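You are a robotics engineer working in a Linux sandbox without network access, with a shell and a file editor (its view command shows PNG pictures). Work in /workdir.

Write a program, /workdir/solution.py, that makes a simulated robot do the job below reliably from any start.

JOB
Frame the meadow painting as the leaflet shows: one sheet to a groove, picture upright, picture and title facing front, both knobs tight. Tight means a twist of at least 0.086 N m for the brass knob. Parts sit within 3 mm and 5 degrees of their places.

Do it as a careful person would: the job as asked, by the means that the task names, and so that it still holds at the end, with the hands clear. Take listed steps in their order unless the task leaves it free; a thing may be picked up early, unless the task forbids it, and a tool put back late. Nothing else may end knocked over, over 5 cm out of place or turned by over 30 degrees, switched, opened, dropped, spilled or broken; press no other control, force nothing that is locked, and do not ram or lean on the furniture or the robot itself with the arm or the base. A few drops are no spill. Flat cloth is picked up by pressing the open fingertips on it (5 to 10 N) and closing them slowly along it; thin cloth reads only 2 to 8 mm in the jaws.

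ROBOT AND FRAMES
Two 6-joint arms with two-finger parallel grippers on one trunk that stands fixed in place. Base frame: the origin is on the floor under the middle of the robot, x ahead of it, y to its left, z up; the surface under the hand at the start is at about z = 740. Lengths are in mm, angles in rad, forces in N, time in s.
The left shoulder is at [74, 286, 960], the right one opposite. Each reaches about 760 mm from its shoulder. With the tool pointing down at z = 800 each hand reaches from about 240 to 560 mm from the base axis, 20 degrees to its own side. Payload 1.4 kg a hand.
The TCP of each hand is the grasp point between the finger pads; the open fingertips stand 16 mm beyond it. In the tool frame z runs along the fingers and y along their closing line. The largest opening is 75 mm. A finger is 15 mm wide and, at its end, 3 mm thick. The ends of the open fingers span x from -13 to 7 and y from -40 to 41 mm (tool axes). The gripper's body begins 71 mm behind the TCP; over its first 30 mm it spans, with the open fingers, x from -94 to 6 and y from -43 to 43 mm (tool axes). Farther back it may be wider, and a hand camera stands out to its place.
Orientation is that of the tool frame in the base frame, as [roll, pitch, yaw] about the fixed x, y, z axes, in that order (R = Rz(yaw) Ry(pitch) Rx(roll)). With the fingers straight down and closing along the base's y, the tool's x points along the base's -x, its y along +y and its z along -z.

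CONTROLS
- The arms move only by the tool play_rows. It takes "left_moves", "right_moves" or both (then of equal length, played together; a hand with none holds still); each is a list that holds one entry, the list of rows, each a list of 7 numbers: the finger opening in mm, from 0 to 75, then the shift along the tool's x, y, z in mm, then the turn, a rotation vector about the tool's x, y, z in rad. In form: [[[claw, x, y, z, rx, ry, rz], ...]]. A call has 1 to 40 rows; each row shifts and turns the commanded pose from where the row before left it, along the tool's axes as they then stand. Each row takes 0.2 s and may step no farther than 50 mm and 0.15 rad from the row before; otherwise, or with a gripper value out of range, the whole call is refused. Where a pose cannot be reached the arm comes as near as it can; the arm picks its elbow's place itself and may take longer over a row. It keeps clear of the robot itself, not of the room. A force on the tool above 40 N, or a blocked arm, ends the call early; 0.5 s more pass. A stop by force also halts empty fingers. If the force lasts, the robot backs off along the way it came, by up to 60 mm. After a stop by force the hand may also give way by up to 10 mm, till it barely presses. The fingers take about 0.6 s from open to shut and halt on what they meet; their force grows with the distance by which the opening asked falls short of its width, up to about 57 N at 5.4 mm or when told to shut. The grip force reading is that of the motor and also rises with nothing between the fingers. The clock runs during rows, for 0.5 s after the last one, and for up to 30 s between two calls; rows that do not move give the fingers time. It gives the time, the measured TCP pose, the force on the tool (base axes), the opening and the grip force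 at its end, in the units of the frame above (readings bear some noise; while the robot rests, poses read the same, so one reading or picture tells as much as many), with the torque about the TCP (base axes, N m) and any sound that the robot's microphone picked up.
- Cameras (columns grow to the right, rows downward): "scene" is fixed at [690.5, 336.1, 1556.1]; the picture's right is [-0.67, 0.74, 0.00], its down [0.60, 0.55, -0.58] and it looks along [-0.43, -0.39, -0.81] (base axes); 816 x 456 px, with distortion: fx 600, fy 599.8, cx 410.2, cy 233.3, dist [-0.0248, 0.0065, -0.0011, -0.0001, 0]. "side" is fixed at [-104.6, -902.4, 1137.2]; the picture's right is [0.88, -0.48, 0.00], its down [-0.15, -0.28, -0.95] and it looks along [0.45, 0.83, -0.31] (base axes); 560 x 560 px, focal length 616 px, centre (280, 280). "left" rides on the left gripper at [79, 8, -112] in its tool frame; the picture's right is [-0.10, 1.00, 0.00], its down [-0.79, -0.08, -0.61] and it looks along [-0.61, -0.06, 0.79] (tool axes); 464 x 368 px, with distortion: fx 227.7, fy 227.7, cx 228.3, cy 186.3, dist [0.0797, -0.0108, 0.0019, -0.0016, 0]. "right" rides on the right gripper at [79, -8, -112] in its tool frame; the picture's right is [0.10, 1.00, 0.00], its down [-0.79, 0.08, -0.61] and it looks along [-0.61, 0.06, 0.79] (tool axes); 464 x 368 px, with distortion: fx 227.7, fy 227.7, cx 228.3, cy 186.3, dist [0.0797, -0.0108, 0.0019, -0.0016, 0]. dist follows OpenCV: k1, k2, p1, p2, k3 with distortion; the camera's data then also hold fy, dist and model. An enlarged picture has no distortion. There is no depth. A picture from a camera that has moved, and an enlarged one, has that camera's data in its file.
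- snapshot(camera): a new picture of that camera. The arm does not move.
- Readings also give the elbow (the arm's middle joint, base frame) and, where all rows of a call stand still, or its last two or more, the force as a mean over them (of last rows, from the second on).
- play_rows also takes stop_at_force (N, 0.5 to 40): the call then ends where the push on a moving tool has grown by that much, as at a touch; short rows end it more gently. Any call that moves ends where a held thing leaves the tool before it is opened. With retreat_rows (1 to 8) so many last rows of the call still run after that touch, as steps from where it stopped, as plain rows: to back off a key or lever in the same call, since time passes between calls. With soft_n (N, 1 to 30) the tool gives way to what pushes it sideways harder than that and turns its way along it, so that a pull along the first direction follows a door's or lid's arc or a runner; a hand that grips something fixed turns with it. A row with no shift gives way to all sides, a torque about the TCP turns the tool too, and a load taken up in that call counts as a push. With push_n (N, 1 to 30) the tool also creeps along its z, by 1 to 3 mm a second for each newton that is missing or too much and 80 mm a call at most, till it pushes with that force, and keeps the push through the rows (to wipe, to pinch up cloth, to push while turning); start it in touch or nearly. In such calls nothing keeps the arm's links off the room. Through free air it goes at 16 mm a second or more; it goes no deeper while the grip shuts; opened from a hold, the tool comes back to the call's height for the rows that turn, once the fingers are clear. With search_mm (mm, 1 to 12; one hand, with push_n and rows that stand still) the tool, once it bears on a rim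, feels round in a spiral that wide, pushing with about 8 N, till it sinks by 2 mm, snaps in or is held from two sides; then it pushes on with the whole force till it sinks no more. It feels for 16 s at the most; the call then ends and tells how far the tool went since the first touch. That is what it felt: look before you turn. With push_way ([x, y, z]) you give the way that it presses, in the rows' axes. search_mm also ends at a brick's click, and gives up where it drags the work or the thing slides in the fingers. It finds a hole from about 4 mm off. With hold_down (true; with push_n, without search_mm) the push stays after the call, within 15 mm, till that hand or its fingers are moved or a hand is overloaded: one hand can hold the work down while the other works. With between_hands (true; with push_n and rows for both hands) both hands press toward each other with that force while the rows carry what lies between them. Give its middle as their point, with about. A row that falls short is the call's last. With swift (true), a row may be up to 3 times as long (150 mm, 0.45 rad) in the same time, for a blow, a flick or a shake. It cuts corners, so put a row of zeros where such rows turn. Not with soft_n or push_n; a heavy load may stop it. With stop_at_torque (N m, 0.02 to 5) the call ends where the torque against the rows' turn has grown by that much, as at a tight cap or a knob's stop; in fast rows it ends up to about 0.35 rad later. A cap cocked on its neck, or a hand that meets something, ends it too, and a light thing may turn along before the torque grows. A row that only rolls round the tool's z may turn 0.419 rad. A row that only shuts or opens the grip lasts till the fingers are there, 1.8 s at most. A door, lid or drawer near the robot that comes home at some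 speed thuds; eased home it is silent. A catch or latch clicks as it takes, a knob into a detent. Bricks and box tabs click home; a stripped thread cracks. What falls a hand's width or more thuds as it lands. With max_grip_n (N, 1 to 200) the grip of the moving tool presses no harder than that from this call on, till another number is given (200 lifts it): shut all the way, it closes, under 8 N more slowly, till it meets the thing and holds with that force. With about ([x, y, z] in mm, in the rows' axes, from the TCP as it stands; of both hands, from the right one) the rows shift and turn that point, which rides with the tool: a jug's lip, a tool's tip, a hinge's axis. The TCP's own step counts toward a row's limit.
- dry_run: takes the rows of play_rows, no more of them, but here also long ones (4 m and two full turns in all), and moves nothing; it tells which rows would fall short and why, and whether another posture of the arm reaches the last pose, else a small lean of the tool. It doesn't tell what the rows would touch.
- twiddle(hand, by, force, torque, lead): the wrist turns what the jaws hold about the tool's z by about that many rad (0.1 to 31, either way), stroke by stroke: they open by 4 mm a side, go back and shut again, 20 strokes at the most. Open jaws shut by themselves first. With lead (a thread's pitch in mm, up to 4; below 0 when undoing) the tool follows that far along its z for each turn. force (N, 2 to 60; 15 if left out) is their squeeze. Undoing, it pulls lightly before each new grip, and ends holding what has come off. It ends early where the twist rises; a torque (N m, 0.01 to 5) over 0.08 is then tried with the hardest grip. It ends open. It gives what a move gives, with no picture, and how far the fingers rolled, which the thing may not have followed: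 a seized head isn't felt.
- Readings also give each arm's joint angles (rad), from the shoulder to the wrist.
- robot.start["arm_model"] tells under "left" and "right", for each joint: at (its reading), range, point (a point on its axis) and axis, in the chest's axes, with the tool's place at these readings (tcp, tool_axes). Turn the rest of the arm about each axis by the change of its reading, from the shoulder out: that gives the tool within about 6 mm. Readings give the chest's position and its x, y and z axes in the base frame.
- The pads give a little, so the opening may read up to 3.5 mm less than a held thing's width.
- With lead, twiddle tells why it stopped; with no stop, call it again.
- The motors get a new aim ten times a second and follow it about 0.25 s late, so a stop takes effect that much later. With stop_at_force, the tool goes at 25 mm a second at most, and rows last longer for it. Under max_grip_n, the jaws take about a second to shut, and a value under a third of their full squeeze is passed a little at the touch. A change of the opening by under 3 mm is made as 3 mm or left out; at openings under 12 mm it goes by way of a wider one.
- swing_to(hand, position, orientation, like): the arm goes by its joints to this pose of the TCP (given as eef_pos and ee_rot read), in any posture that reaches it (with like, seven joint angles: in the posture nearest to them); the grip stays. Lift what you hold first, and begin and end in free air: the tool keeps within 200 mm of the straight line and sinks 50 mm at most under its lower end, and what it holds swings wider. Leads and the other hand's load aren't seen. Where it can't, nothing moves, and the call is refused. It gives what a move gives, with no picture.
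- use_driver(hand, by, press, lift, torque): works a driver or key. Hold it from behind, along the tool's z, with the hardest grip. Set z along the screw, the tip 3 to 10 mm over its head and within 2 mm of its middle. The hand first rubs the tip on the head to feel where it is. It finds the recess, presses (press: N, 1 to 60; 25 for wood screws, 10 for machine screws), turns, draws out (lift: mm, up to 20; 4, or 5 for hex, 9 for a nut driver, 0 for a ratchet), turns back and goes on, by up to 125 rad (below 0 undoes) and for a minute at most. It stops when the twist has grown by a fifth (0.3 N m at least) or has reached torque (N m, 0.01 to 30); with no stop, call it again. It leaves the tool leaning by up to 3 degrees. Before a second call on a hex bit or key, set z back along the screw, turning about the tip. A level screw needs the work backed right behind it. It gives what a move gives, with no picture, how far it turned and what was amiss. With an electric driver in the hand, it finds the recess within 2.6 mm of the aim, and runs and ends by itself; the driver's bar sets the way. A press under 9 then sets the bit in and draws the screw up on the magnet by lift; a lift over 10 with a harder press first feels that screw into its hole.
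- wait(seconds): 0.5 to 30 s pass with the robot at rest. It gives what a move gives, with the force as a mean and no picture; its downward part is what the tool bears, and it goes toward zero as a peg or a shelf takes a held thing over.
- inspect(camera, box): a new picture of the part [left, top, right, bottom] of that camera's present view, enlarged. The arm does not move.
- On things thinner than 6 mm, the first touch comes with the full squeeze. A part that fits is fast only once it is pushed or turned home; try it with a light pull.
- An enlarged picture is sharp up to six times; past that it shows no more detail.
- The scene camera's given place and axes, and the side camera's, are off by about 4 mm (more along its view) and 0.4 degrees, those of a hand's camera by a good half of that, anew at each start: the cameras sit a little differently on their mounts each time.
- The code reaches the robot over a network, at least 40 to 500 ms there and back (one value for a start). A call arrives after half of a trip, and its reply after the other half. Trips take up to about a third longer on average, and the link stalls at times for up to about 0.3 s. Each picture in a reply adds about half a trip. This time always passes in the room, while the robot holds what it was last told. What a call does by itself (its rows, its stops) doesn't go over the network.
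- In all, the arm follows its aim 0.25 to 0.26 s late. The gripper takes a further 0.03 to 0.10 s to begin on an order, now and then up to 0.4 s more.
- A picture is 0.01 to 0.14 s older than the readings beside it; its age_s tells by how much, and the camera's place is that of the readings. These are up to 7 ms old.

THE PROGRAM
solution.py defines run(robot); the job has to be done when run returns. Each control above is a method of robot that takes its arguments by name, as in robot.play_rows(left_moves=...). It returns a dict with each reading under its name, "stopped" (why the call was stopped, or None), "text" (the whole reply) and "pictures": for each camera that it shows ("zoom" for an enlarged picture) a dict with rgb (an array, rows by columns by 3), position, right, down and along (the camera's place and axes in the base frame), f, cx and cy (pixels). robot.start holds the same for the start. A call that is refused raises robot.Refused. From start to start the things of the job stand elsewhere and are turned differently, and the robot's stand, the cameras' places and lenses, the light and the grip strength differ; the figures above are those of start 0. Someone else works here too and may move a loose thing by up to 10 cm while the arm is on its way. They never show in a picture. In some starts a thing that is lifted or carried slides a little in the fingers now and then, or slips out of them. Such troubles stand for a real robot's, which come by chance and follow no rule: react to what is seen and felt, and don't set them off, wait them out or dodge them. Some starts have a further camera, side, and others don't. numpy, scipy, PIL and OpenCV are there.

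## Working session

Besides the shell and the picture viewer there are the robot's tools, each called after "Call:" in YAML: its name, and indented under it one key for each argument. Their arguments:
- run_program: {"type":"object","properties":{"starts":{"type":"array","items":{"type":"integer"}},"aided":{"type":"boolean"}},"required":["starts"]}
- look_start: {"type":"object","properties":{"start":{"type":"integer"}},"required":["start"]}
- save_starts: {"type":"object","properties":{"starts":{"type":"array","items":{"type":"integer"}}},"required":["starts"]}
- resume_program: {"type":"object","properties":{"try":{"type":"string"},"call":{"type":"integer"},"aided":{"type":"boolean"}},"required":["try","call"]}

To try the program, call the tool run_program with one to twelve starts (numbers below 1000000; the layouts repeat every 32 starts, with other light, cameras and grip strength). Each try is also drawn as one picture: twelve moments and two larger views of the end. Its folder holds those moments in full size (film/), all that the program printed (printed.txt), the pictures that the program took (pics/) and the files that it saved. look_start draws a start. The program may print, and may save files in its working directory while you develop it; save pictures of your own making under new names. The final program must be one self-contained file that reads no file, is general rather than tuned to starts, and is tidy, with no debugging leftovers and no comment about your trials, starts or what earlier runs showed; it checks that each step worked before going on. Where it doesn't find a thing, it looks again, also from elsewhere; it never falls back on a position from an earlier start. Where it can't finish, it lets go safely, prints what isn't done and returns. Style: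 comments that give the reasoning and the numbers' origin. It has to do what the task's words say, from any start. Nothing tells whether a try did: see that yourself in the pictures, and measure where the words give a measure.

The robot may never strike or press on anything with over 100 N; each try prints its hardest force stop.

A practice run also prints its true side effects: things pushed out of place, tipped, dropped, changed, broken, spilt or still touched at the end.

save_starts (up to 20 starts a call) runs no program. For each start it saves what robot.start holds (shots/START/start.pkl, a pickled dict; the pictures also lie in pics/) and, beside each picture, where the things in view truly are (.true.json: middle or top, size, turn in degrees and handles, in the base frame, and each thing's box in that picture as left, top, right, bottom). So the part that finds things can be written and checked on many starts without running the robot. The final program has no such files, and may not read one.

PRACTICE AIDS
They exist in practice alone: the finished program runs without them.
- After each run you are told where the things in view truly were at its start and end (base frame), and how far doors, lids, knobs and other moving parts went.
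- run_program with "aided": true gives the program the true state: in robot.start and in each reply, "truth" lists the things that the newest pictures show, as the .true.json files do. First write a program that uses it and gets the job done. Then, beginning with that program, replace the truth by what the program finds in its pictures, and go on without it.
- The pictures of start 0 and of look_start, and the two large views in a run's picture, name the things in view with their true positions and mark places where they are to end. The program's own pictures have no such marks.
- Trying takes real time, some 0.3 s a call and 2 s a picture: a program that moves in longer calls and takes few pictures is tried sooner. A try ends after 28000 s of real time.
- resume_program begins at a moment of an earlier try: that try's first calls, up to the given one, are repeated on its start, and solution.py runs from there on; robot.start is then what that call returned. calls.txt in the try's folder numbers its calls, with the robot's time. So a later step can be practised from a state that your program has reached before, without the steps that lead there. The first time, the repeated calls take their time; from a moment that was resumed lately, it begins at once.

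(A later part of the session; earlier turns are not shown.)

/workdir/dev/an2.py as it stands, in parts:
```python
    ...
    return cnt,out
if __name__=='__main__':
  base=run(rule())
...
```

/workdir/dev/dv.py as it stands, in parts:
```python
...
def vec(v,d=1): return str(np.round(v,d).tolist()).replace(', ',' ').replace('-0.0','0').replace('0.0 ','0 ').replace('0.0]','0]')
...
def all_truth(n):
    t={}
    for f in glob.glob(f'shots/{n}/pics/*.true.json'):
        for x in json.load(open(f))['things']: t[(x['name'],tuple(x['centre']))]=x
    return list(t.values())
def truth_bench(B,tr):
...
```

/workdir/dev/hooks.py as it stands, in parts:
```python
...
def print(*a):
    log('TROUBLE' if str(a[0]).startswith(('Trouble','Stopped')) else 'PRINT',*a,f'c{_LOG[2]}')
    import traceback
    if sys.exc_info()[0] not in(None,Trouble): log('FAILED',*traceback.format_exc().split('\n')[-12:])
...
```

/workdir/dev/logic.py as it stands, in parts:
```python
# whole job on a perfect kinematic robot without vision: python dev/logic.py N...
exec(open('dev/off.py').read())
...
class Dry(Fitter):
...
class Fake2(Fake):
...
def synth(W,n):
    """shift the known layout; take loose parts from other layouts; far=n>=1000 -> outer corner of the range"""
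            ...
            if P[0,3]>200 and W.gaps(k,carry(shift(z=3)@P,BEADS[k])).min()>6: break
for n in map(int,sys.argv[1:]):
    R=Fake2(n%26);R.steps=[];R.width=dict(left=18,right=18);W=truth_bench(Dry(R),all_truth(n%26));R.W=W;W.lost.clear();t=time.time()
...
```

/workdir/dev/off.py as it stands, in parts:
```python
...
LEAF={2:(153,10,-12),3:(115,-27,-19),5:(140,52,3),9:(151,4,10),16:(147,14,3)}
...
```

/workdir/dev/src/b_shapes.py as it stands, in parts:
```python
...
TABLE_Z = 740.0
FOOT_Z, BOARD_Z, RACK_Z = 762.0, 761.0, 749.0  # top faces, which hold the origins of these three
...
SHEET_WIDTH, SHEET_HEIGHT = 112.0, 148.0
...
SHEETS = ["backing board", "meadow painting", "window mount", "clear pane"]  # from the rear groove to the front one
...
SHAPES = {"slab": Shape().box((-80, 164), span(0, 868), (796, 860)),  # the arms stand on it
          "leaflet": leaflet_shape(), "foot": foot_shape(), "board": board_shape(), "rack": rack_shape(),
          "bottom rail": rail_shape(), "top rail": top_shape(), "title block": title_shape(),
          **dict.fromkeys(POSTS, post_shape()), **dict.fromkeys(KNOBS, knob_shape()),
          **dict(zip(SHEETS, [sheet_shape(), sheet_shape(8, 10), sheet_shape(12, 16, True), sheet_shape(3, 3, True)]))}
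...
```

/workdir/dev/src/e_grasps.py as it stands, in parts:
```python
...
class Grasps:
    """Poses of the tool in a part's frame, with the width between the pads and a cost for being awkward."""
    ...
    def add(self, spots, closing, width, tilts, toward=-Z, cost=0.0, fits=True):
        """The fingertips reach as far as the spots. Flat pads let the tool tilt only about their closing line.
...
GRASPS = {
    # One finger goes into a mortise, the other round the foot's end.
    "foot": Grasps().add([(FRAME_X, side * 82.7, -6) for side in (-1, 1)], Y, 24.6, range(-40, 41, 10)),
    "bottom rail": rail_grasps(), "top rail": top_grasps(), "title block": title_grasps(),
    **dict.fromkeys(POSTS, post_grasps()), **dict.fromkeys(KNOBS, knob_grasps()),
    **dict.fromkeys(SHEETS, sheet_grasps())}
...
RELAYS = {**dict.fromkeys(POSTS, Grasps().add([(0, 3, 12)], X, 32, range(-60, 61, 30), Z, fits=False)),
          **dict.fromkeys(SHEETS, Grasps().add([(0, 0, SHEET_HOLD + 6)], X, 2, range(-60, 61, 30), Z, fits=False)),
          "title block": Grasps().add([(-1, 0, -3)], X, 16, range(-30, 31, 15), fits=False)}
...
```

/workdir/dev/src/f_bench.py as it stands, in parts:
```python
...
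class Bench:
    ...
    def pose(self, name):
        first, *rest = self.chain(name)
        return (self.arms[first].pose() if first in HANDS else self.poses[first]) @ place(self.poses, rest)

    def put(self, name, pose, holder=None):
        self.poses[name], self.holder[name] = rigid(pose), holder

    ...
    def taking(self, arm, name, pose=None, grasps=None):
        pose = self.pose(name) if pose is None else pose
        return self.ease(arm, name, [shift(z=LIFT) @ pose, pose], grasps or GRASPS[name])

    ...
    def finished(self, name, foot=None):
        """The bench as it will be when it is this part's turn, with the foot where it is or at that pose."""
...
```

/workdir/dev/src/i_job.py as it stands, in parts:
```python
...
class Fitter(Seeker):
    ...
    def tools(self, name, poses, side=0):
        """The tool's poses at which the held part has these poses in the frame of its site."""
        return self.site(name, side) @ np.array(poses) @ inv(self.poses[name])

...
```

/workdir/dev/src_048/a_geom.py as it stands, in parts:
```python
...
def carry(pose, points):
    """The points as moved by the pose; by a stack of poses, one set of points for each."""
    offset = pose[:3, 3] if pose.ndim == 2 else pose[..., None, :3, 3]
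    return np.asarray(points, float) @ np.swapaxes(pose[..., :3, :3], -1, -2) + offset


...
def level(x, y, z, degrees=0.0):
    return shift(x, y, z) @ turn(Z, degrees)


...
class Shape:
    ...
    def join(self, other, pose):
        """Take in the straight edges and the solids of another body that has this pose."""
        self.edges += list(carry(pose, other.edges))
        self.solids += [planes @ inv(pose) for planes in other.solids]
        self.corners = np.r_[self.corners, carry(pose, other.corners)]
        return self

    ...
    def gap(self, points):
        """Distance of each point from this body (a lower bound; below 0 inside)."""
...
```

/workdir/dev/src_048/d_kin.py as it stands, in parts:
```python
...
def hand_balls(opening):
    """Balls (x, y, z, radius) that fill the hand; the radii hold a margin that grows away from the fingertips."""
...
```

```bash
cd /workdir; . dev/env; cat > /tmp/reach.py <<'E'
exec(open('dev/logic.py').read().split('for n in map')[0])
def bench(n):
    R=Fake2(n%26);W=truth_bench(Dry(R),all_truth(n%26));R.W=W;W.lost.clear();R.steps=[];R.width=dict(left=18,right=18)
    if n%26 in LEAF: x,y,a=LEAF[n%26];W.put('leaflet',W.pose('foot')@level(x,y,TABLE_Z-FOOT_Z,a))
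    if n>=26: synth(W,n)
    return W
if __name__=='__main__':
  sets={'top':GRASPS[SHEETS[0]],
  'deep62':Grasps().add([(0,y,SHEET_HEIGHT-62) for y in(-42,0,42)],X,2,(-10,0,10)),
  'corner':Grasps().add([(0,y,z) for y in(-44,44) for z in(45,60,80,100,120)],X,2,range(-100,101,10)),
  }
  for n in(1005,1013,1014,1017,1021,1029,1031,1033,1034):
    W=bench(n);W.put('foot',level(430,W.pose('foot')[1,3],FOOT_Z,0))
    for name in SHEETS[:2]:
        L=W.finished(name);out=[]
        for k,g in sets.items():
            for a in L.arms.values():
                P=L.pose(name);t=L.taking(a,name,None,g)
                # the hand must not meet the sheet itself
                B=hand_balls(32);body=B[B[:,2]<-70]
                own=np.array([(SHAPES[name].gap(carry(T,body[:,:3]))-body[:,3]).min() for T in g.tools])>-3
                t=np.where(own,t,-9);b=t.argmax()
                out.append(f"{k}:{a.hand[0]} {t[b]:.2f}"+(f" {vec(carry(g.tools[b],(0,0,16))[1:].round())} t{np.degrees(np.arctan2(g.tools[b][1,2],-g.tools[b][2,2])):.0f}" if t[b]>0 else ''))
        print(n,sh(name),six(L.pose(name))[[0,1,5]].round(),' | '.join(out))
E
python /tmp/reach.py
```

```text
1005 backing [591. 298.  14.] top:l -0.16 | top:r -5.15 | deep62:l -5.15 | deep62:r -5.15 | corner:l -0.07 | corner:r -5.15
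1005 meadow [557. 434.  14.] top:l -5.15 | top:r -5.15 | deep62:l -5.15 | deep62:r -5.15 | corner:l -5.15 | corner:r -5.15
1013 backing [585.  97.   1.] top:l -0.07 | top:r 0.97 [29.0 140] t80 | deep62:l -5.15 | deep62:r -5.15 | corner:l -0.09 | corner:r 1.00 [-38.0 66.0] t70
1013 meadow [582. 237.   1.] top:l -5.15 | top:r -5.15 | deep62:l -5.15 | deep62:r -5.15 | corner:l -5.15 | corner:r -5.15
1014 backing [576. 186.   3.] top:l -0.03 | top:r -0.04 | deep62:l -0.28 | deep62:r -5.15 | corner:l -0.01 | corner:r -0.26
1014 meadow [568. 325.   3.] top:l -5.15 | top:r -5.15 | deep62:l -0.64 | deep62:r -5.15 | corner:l -0.47 | corner:r -5.15
1017 backing [569. 246.   2.] top:l -0.51 | top:r -5.15 | deep62:l -0.02 | deep62:r -5.15 | corner:l 0.17 [-48.0 102.0] t-20 | corner:r -5.15
1017 meadow [564. 386.   2.] top:l -0.73 | top:r -5.15 | deep62:l 0.05 [3.0 87.0] t10 | deep62:r -5.15 | corner:l 0.40 [-40 47.0] t20 | corner:r -5.15
1021 backing [583.  87.   1.] top:l -0.03 | top:r 0.91 [29.0 140] t80 | deep62:l -5.15 | deep62:r -5.15 | corner:l -0.18 | corner:r 1.00 [-38.0 66.0] t70
1021 meadow [580. 227.   1.] top:l -5.15 | top:r -5.15 | deep62:l -5.15 | deep62:r -5.15 | corner:l -5.15 | corner:r -1.15
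1029 backing [612. 250.  12.] top:l -0.41 | top:r -5.15 | deep62:l -5.15 | deep62:r -5.15 | corner:l -5.15 | corner:r -5.15
1029 meadow [583. 386.  12.] top:l -5.15 | top:r -5.15 | deep62:l -5.15 | deep62:r -5.15 | corner:l -5.15 | corner:r -5.15
1031 backing [628. 303.  14.] top:l -5.15 | top:r -5.15 | deep62:l -5.15 | deep62:r -5.15 | corner:l -5.15 | corner:r -5.15
1031 meadow [594. 438.  14.] top:l -5.15 | top:r -5.15 | deep62:l -5.15 | deep62:r -5.15 | corner:l -5.15 | corner:r -5.15
1033 backing [590. 257.  -7.] top:l -5.15 | top:r -5.15 | deep62:l -5.15 | deep62:r -5.15 | corner:l -5.15 | corner:r -0.63
1033 meadow [607. 396.  -7.] top:l -5.15 | top:r -5.15 | deep62:l -5.15 | deep62:r -5.15 | corner:l -0.30 | corner:r -5.15
1034 backing [573. 101.   2.] top:l -0.15 | top:r 0.95 [29.0 140] t80 | deep62:l -5.15 | deep62:r -5.15 | corner:l -0.05 | corner:r 1.00 [-38.0 86.0] t70
1034 meadow [568. 241.   2.] top:l -0.28 | top:r -5.15 | deep62:l 0.12 [-3.0 87.0] t-10 | deep62:r -5.15 | corner:l 0.61 [40 47.0] t-20 | corner:r -5.15
```

```bash
cd /workdir; . dev/env; cat > /tmp/own.py <<'E'
exec(open('dev/off.py').read())
B=hand_balls(32);body=B[B[:,2]<-70]
for name in('backing board','first upright','top rail','bottom rail','title block'):
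  for G in(GRASPS,RELAYS):
    if name not in G: continue
    g=G[name];own=(SHAPES[name].gap(carry(g.tools,body[:,:3]))-body[:,3]).min(axis=1)
    print(name,len(own),(own<0).sum(),(own<-5).sum())
    for k in np.flatnonzero(own<-3)[:60]: T=g.tools[k];print('   ',own[k].round(),vec(carry(T,(0,0,16)).round()),vec(T[:3,2]),'x',vec(T[:3,0]),g.fits[k])
E
python /tmp/own.py; grep -hE '^(take|hand_over) .*(backing|meadow|window|clear|upright)' runs/04[0-7]_*/trace.txt | sed -E 's/ c[0-9]+$//; s/(backing board|meadow painting|window mount|clear pane)/S/; s/(first|second) upright/U/' | sort | uniq -c | sort -rn | head -70
```

```text
backing board 188 18 10
    -3.0 [0 -49.0 140] [0 -1.0 -0.2] x [0 0.2 -1.0] True
    -12.0 [0 -49.0 140] [0 -1.0 -0.2] x [0 -0.2 1.0] True
    -12.0 [0 -49.0 140] [0 -0.9 -0.3] x [0 -0.3 0.9] True
    -11.0 [0 -49.0 139.0] [0 -0.9 -0.5] x [0 -0.5 0.9] True
    -8.0 [0 -49.0 139.0] [0 -0.8 -0.6] x [0 -0.6 0.8] True
    -8.0 [0 -29.0 140] [0 -1.0 -0.2] x [0 -0.2 1.0] True
    -4.0 [0 -29.0 140] [0 -0.9 -0.3] x [0 -0.3 0.9] True
    -4.0 [0 29.0 140] [0 0.9 -0.3] x [0 0.3 0.9] True
    -8.0 [0 29.0 140] [0 1.0 -0.2] x [0 0.2 1.0] True
    -8.0 [0 49.0 139.0] [0 0.8 -0.6] x [0 0.6 0.8] True
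    -11.0 [0 49.0 139.0] [0 0.9 -0.5] x [0 0.5 0.9] True
    -12.0 [0 49.0 140] [0 0.9 -0.3] x [0 0.3 0.9] True
    -12.0 [0 49.0 140] [0 1.0 -0.2] x [0 0.2 1.0] True
    -3.0 [0 49.0 140] [0 1.0 -0.2] x [0 -0.2 -1.0] True
backing board 10 0 0
first upright 428 32 20
    -11.0 [0 -2.0 44.0] [0 -0.7 -0.7] x [0 0.7 -0.7] True
    -11.0 [0 -2.0 64.0] [0 -0.7 -0.7] x [0 0.7 -0.7] True
    -9.0 [0 -2.0 96.0] [0 -0.7 0.7] x [0 0.7 0.7] True
    -20.0 [0 -2.0 116.0] [0 -0.7 0.7] x [0 0.7 0.7] True
    -21.0 [0 -2.0 136.0] [0 -0.7 0.7] x [0 0.7 0.7] True
    -13.0 [0 8.0 44.0] [0 0.7 -0.7] x [0 -0.7 -0.7] True
    -13.0 [0 8.0 64.0] [0 0.7 -0.7] x [0 -0.7 -0.7] True
    -9.0 [0 8.0 96.0] [0 0.7 0.7] x [0 -0.7 0.7] True
    -22.0 [0 8.0 116.0] [0 0.7 0.7] x [0 -0.7 0.7] True
    -27.0 [0 8.0 136.0] [0 0.7 0.7] x [0 -0.7 0.7] True
    -15.0 [-5.0 3.0 44.0] [-0.7 0 -0.7] x [0.7 0 -0.7] True
    -4.0 [-5.0 3.0 76.0] [-0.7 0 0.7] x [0.7 0 0.7] True
    -15.0 [-5.0 3.0 64.0] [-0.7 0 -0.7] x [0.7 0 -0.7] True
    -10.0 [-5.0 3.0 96.0] [-0.7 0 0.7] x [0.7 0 0.7] True
    -20.0 [-5.0 3.0 116.0] [-0.7 0 0.7] x [0.7 0 0.7] True
    -21.0 [-5.0 3.0 136.0] [-0.7 0 0.7] x [0.7 0 0.7] True
    -15.0 [5.0 3.0 44.0] [0.7 0 -0.7] x [-0.7 0 -0.7] True
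    -15.0 [5.0 3.0 64.0] [0.7 0 -0.7] x [-0.7 0 -0.7] True
    -4.0 [5.0 3.0 76.0] [0.7 0 0.7] x [-0.7 0 0.7] True
    -10.0 [5.0 3.0 96.0] [0.7 0 0.7] x [-0.7 0 0.7] True
    -20.0 [5.0 3.0 116.0] [0.7 0 0.7] x [-0.7 0 0.7] True
    -21.0 [5.0 3.0 136.0] [0.7 0 0.7] x [-0.7 0 0.7] True
first upright 10 0 0
top rail 214 16 16
    -27.0 [0 -52.0 9.0] [0 -0.9 -0.5] x [0 -0.5 0.9] True
    -19.0 [0 -52.0 9.0] [0 -0.8 -0.6] x [0 -0.6 0.8] True
    -13.0 [0 -51.0 8.0] [0 -0.6 -0.8] x [0 -0.8 0.6] True
    -12.0 [0 -29.0 9.0] [0 -0.9 -0.5] x [0 -0.5 0.9] True
    -10.0 [0 -29.0 9.0] [0 -0.8 -0.6] x [0 -0.6 0.8] True
    -10.0 [0 29.0 9.0] [0 0.8 -0.6] x [0 0.6 0.8] True
    -12.0 [0 29.0 9.0] [0 0.9 -0.5] x [0 0.5 0.9] True
    -13.0 [0 51.0 8.0] [0 0.6 -0.8] x [0 0.8 0.6] True
    -19.0 [0 52.0 9.0] [0 0.8 -0.6] x [0 0.6 0.8] True
    -27.0 [0 52.0 9.0] [0 0.9 -0.5] x [0 0.5 0.9] True
    -19.0 [2.0 -51.0 10] [0.7 -0.7 0] x [-0.7 -0.7 0] False
    -19.0 [2.0 51.0 10] [0.7 0.7 0] x [-0.7 0.7 0] False
    -19.0 [-2.0 -51.0 10] [-0.7 -0.7 0] x [0.7 -0.7 0] False
    -19.0 [-2.0 51.0 10] [-0.7 0.7 0] x [0.7 0.7 0] False
    -19.0 [0 -51.0 12.0] [0 -0.7 0.7] x [0 -0.7 -0.7] False
    -19.0 [0 51.0 12.0] [0 0.7 0.7] x [0 0.7 -0.7] False
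bottom rail 178 6 2
    -6.0 [0 -49.0 12.0] [0 -0.7 0.7] x [0 -0.7 -0.7] False
    -6.0 [0 49.0 12.0] [0 0.7 0.7] x [0 0.7 -0.7] False
title block 168 0 0
title block 10 0 0
     13 take right S tool[0 -9 147 -91 91 52]
     13 take left S tool[0 43 151 116 -116 21]
     12 hand_over left S tool[0 -9 147 -91 91 52] 
      9 take right S tool[0 -9 145 -84 84 59]
      8 take right U tool[0 -2 148 -116 116 21]
      8 take right S tool[0 -8 149 -98 98 45]
      7 hand_over left S tool[0 -31 147 -91 91 52] 
      6 take right U tool[0 9 148 110 110 -30]
      6 take right U tool[0 8 148 116 116 -21]
      6 take right U tool[-6 3 148 0 150 0]
      6 take right U tool[-5 3 148 0 160 0]
      6 take right U tool[-4 3 148 0 170 0]
      6 hand_over right U tool[8 3 90 143 0 -110] 
      5 take right U tool[0 5 147 127 127 0]
      5 take right U tool[0 3 148 -122 -122 -11]
      5 take right U tool[-7 3 147 0 140 0]
      5 hand_over right U tool[8 3 70 143 0 -110] 
      5 hand_over left S tool[0 -51 145 -84 84 59] 
      4 take right S tool[0 13 147 -91 91 52]
      4 take left U tool[-8 3 130 0 105 0]
      4 take left S tool[0 9 147 91 91 -52]
      4 take left S tool[0 8 149 98 98 -45]
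      4 hand_over left S tool[0 -9 145 -84 84 59] 
      3 take right U tool[0 -1 148 -122 122 11]
      3 take right S tool[0 13 145 -84 84 59]
      3 take right S tool[0 -31 145 -84 84 59]
      3 take left S tool[0 45 151 110 -110 30]
      3 take left S tool[0 3 151 110 -110 30]
      3 take left S tool[0 1 151 116 -116 21]
      3 hand_over left U tool[8 3 70 143 0 -110] 
      3 hand_over left S tool[0 2 4 0 0 90] 
      3 hand_over left S tool[0 -51 143 -77 77 64] 
      3 hand_over left S tool[0 -30 149 -98 98 45] 
      2 take right U tool[-9 3 144 0 120 0]
      2 take right S tool[0 -51 145 -84 84 59]
      2 take left S tool[0 9 145 84 84 -59]
      2 take left S tool[0 48 151 110 110 -30]
      2 take left S tool[0 44 150 127 127 0]
      2 take left S tool[0 42 151 122 -122 11]
      2 take left S tool[0 25 151 110 -110 30]
      2 take left S tool[0 23 151 116 -116 21]
      2 take left S tool[0 22 151 122 -122 11]
      2 take left S tool[0 -13 145 84 84 -59]
      2 hand_over right U tool[7 3 108 127 0 -127] 
      2 hand_over right S tool[0 9 147 91 91 -52] 
      2 hand_over right S tool[0 31 145 84 84 -59] 
      2 hand_over left S tool[0 -51 147 -91 91 52] 
      2 hand_over left S tool[0 -2 4 0 0 -90] 
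      1 take right U tool[0 7 148 122 122 -11]
      1 take right U tool[0 21 62 69 -69 69]
      1 take right U tool[0 21 58 69 69 -69]
      1 take right U tool[0 12 144 91 91 -52]
      1 take right U tool[0 11 74 80 -80 62]
      1 take right U tool[0 10 55 101 101 -42]
      1 take right U tool[0 10 102 35 35 -85]
      1 take right U tool[0 -5 114 -80 -80 -62]
      1 take right U tool[0 -4 147 -104 104 38]
      1 take right U tool[0 -4 102 -35 35 85]
      1 take right U tool[-7 3 135 0 135 0]
      1 take right S tool[0 -31 147 -91 91 52]
      1 take right S tool[0 -28 151 -110 110 30]
      1 take left U tool[25 3 66 0 -120 0]
      1 take left U tool[0 -5 114 -80 -80 -62]
      1 take left U tool[-8 3 90 0 105 0]
      1 take left U tool[-8 3 44 0 60 0]
      1 take left U tool[-7 3 48 0 90 0]
      1 take left U tool[-7 3 42 0 45 0]
      1 take left S tool[0 51 147 91 91 -52]
      1 take left S tool[0 49 150 104 104 -38]
      1 take left S tool[0 46 151 122 122 -11]
```

```bash
cd /workdir && ls dev dev/src && wc -l dev/src/*.py && cat dev/src/e_grasps.py
```

```text
dev:
an.py
an2.py
bias.py
blind.py
creep.py
drop.py
drop1.py
drop2.py
dsum.py
dv.py
env
err.pkl
expl.py
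final_048.py
fit_dims_old.py
fits.pkl
fits2.pkl
hooks.py
lib0.py
logic.py
mk.sh
ml.py
mont.py
mp.py
noside.py
off.py
pert.py
probe1.py
probe2.py
reg.py
run1.py
run2.py
run3.py
run36.py
runp1.py
runp2.py
slides.py
smoke.py
src
src_028
src_032
src_040
src_043
src_045pre
src_046
src_048
sub.py
sum.sh
t1.py
t10.py
t11.py
t12.py
t13.py
t14.py
t15.py
t16.py
t17.py
t18.py
t19.py
t2.py
t20.py
t21.py
t22.py
t23.py
t24.py
t25.py
t26.py
t27.py
t3.py
t4.py
t5.py
t6.py
t7.py
t8.py
t9.py
t_bel.py
t_cf.py
t_chan.py
t_diff.py
t_diff2.py
t_dir.py
t_id.py
t_id2.py
t_k.py
t_k2.py
t_k3.py
t_kr.py
t_kv.py
t_nw.py
t_order.py
t_push.py
t_sp2.py
t_sp3.py
t_spot.py
t_title.py
t_warm.py
tiles.py
tq.sh
tr.sh

dev/src:
a_geom.py
b_shapes.py
c_vision.py
c_wscan.py
d_kin.py
e_grasps.py
f_bench.py
g_worker.py
h_find.py
i_job.py
z_run.py
   253 dev/src/a_geom.py
   148 dev/src/b_shapes.py
   335 dev/src/c_vision.py
   109 dev/src/c_wscan.py
   164 dev/src/d_kin.py
   169 dev/src/e_grasps.py
   342 dev/src/f_bench.py
   324 dev/src/g_worker.py
   300 dev/src/h_find.py
   557 dev/src/i_job.py
    19 dev/src/z_run.py
  2720 total


# ---------------------------------------------------------------------------
# How each part may be held, and where it belongs
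# ---------------------------------------------------------------------------

class Grasps:
    """Poses of the tool in a part's frame, with the width between the pads and a cost for being awkward."""

    def __init__(self, tools=(), widths=(), costs=(), fits=()):
        self.tools, self.widths = np.reshape(tools, (-1, 4, 4)), np.reshape(widths, -1)
        self.costs, self.fits = np.reshape(costs, -1), np.reshape(fits, -1).astype(bool)

    def __getitem__(self, pick):
        return Grasps(self.tools[pick], self.widths[pick], self.costs[pick], self.fits[pick])

    def add(self, spots, closing, width, tilts, toward=-Z, cost=0.0, fits=True):
        """The fingertips reach as far as the spots. Flat pads let the tool tilt only about their closing line.

        `fits` tells whether the part can be put in its place from such a hold, or only be carried.
        """
        for spot, sign, tilt in itertools.product(np.array(spots, float), (1, -1), tilts):
            along = rot(closing * tilt * DEG) @ toward
            axes = np.c_[np.cross(sign * closing, along), sign * closing, along]
            pad, tips = axes @ (-2, 0, 9), np.array([(-6, 0, 16), (6, 0, 16)]) @ axes.T
            tool = frame(axes, spot - pad + toward * (pad @ toward - (tips @ toward).max()))
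            self.tools, self.widths = np.r_[self.tools, [tool]], np.r_[self.widths, width]
            self.costs = np.r_[self.costs, cost + abs(tilt) / 60 + np.linalg.norm(spot[:2]) / 100]
            self.fits = np.r_[self.fits, fits]
        return self


TILTS = range(-60, 61, 10)
SHEET_HOLD = 14.0  # so deep the fingers reach over a sheet's upper edge


def post_grasps():
    grasps = Grasps()
    for closing, width, across, depth in ((X, 32, Y, 20), (Y, 20, X, 32)):
        grasps.add([(0, 3, POST_HEIGHT - 26)], closing, width, TILTS, cost=0.3 * closing[1])
        for side, z in itertools.product((-1, 1), (50, 70, 90, 110, 130)):
            grasps.add([(0, 3, z) + 9 * side * across], closing, width, range(-45, 46, 15), side * across, cost=1.0)
        # If it has fallen beside something, the fingers may only reach 8 mm down its sides.
        for side, z in itertools.product((-1, 1), (20, 60, 100, 140)):
            spot = (0, 3, z) + (8 - depth / 2) * side * across
            grasps.add([spot], closing, width, (-30, 0, 30), side * across, cost=3, fits=False)
    return grasps


def rail_grasps():
    grasps = Grasps().add([(0, y, 7) for y in (-25, 0, 25)], X, 32, range(-40, 41, 10))
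    for side in (-1, 1):
        # For a rail on its side: from that side, at an end, where the tenon is not in the way.
        grasps.add([(3 * side, y, 10) for y in (-43, 43)], Z, 20, range(-45, 46, 15), -side * X, fits=False)
        # Askew, by two edges, for a rail that lies out of an upright hand's reach.
        askew = rot(side * 15 * DEG * Y)
        grasps.add([(0, y, 6) for y in (-25, 25)], askew @ X, 34.5, range(-40, 41, 20), askew @ -Z, cost=2, fits=False)
    return grasps.add([(0, y, 16) for y in (-43, 43)], X, 32, range(-45, 46, 15), Z, fits=False)


def top_grasps():
    grasps = Grasps().add([(0, y, 4) for y in (-45, -22, 0, 22, 45)], X, 32, TILTS)
    # Lying on a side or upside down.
    for toward, closing, width in ((X, Z, 20), (-X, Z, 20), (Z, X, 32)):
        spots = [(0, y, 10) + 6 * toward for y in (-45, 45)]
        grasps.add(spots, closing, width, range(-45, 46, 15), toward, fits=False)
    return grasps


def title_grasps():
    # By its ends; tilted away from the plate's side, the hand would stand in the frame.
    grasps = Grasps().add([(-1, 0, 2.5)], Y, 68, range(-70, -34, 5))
    grasps.add([(0, 0, 1)], Y, 68, range(-30, 61, 15), fits=False)
    # Lying on its back, or on its plate.
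    grasps.add([(-4, 0, 2.5)], Y, 68, range(-70, -44, 5), cost=0.5)
    grasps.add([(4, 0, 6.5)], Y, 68, range(-60, 61, 15), X, fits=False)
    grasps.add([(-3, 0, 6.5)], Y, 68, range(-60, 61, 15), rot(120 * DEG * Y) @ -Z, fits=False)
    # Across, where there is no room at its ends. Only the strip below the plate is parallel to the back.
    grasps.add([(-1, y, -3) for y in (-22, 0, 22)], X, 16, range(-60, 61, 15), cost=2, fits=False)
    return grasps.add([(4.5, y, 4) for y in (-12, 12)], Z, 24, range(-60, 61, 15), X, cost=2, fits=False)


def sheet_grasps():
    grasps = Grasps().add([(0, y, SHEET_HEIGHT - SHEET_HOLD) for y in (-42, -22, 0, 22, 42)], X, 2, range(-80, 81, 10))
    # Far from its base, an arm can only point its hand down if that stays low.
    return grasps.add([(0, y, SHEET_HEIGHT - 48) for y in (-42, 0, 42)], X, 2, (-10, 0, 10), cost=2, fits=False)


def knob_grasps():
    grasps = Grasps()
    for angle in range(0, 180, 20):
        grasps.add([(0, 0, 2)], rot(Z * angle * DEG) @ X, 18, range(-40, 41, 10))
    # For a knob on its side, the fingertips go just past its axis.
    return grasps.add([(0, -4.5, 7)], X, 18, range(-40, 71, 10), -Y, cost=1)


GRASPS = {
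    # One finger goes into a mortise, the other round the foot's end.
    "foot": Grasps().add([(FRAME_X, side * 82.7, -6) for side in (-1, 1)], Y, 24.6, range(-40, 41, 10)),
    "bottom rail": rail_grasps(), "top rail": top_grasps(), "title block": title_grasps(),
    **dict.fromkeys(POSTS, post_grasps()), **dict.fromkeys(KNOBS, knob_grasps()),
    **dict.fromkeys(SHEETS, sheet_grasps())}

# Holds for the other hand to keep a part by: the lower end of a tall one, and the middle of the title block.
RELAYS = {**dict.fromkeys(POSTS, Grasps().add([(0, 3, 12)], X, 32, range(-60, 61, 30), Z, fits=False)),
          **dict.fromkeys(SHEETS, Grasps().add([(0, 0, SHEET_HOLD + 6)], X, 2, range(-60, 61, 30), Z, fits=False)),
          "title block": Grasps().add([(-1, 0, -3)], X, 16, range(-30, 31, 15), fits=False)}
STROKE_HOLDS = [Grasps().add([(0, 0, 2)], X, 18, [tilt])[0] for tilt in sorted(range(-40, 41, 10), key=abs)]
SMALL = KNOBS + ["title block"]  # too small to be handed over to a grasp that fits them
TALL = POSTS + SHEETS  # they do not stand by themselves
BOARD_SPOTS = [(-62, 80, 0), (-50, 20, 0), (0, 30, 0), (-20, -40, 0)]  # on the board, clear of its slots

FLIP = turn(Z, 180)
TOP_Z = POST_HEIGHT + TOP_HEIGHT
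# Each part's place in the foot's frame. The first upright and the first knob go to the right.
SEATS = {POSTS[0]: shift(FRAME_X, -POST_Y), POSTS[1]: shift(FRAME_X, POST_Y) @ FLIP, "bottom rail": shift(FRAME_X),
         **{name: shift(FRAME_X + (1.5 - k) * GROOVE_PITCH, 0, RAIL_FLOOR) for k, name in enumerate(SHEETS)},
         "top rail": shift(FRAME_X, 0, POST_HEIGHT),
         KNOBS[0]: shift(FRAME_X, -POST_Y, TOP_Z), KNOBS[1]: shift(FRAME_X, POST_Y, TOP_Z), "title block": shift(-29)}
# How far a part slides into its seat: the length of the tenon, the groove or the stud.
DEPTHS = {**dict.fromkeys(POSTS, POST_TENON), "bottom rail": RAIL_TENON, "title block": TITLE_TENON,
          **dict.fromkeys(SHEETS, POST_HEIGHT - RAIL_FLOOR),
          "top rail": STUD_HEIGHT, **dict.fromkeys(KNOBS, STUD_HEIGHT - TOP_HEIGHT)}

# The hand does not fit between the uprights, so it leans to the front with the bottom rail, which rolls over
# its front edge into the slot when it is let go.
RAIL_ROLL = 38.0

# The points that have to meet an opening, in the part's frame.
SPOTS = {**dict.fromkeys(POSTS, [(0, 0, -POST_TENON)]), **dict.fromkeys(KNOBS, [(0, 0, 0)]),
         **dict.fromkeys(SHEETS, [(0, y, 0) for y in span(0, SHEET_WIDTH)]), "title block": [(0, 0, -TITLE_TENON)],
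         "top rail": [(0, -POST_Y, 0), (0, POST_Y, 0)], "bottom rail": [(0, y, 0) for y in span(0, RAIL_LENGTH)]}
# Where shut fingertips press home the parts that are let go early. Behind its middle, the press also rights the rail.
PRESSES = {"bottom rail": Grasps().add([(5, y, RAIL_FLOOR) for y in (-5, 5)], Y, 0, range(-60, -29, 5)),
           **dict.fromkeys(SHEETS, Grasps().add([(0, y, SHEET_HEIGHT) for y in (-20, 0, 20)], X, 0, TILTS)
                           .add([(0, 0, SHEET_HEIGHT)], Y, 0, range(-30, 31, 10)))}


def ways(name):
    """Each way into a part's seat, as poses in the foot's frame: from where it waits to where the hand lets go."""
    seat = SEATS[name]
    # An upright can slide a long way in the fingers without falling out, so it waits higher up.
    above = shift(z=DEPTHS[name] + (32 if name in POSTS else 12)) @ seat
    if name in SHEETS:
        # The studs leave a sheet only 5 mm a side, so it waits in front of them. The fingers are thicker than the
        # gap to the next sheet, so they let go early, and the groove guides the sheet the rest of the way.
        return [np.array([shift(-30) @ above, above, shift(z=80) @ seat, shift(z=SHEET_HOLD + 2.5) @ seat])]
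    if name in KNOBS:
        return [np.array([above, shift(z=THREAD) @ seat]) @ turn(Z, angle) for angle in range(0, 360, 40)]
    found = np.array([above, blend(above, seat, 0.5), seat])
    if name == "bottom rail":
        rolled = seat @ shift(-18.6, 0, 0.5) @ turn(Y, -RAIL_ROLL) @ shift(16)
        found = np.array([shift(-42, 0, 45) @ rolled, shift(z=45) @ rolled, rolled])
    return [found, found @ FLIP] if name.endswith("rail") else [found]


def stands(name):
    """The poses in which a part may be set down at the origin: upright, unless it is tall, or on a side."""
    poses = [np.eye(4)] * (name not in POSTS)
    poses += [turn(X, 90)] * (name in POSTS + KNOBS) + [turn(Y, 90)] * (name in POSTS or name in SLOTS)
    return [shift(z=max(-carry(pose, SHAPES[name].corners)[:, 2].min(), 0)) @ pose for pose in poses]


def open_width(name, width):
    """The opening on the way to and from a part: 3 mm a side in the foot's mortise, else up to 7.

    A sheet may lean either way in the rack, by 5 mm at its top.
    """
    return np.minimum(width + (7 if name == "foot" else 30 if name in SHEETS else 14), 75)
```

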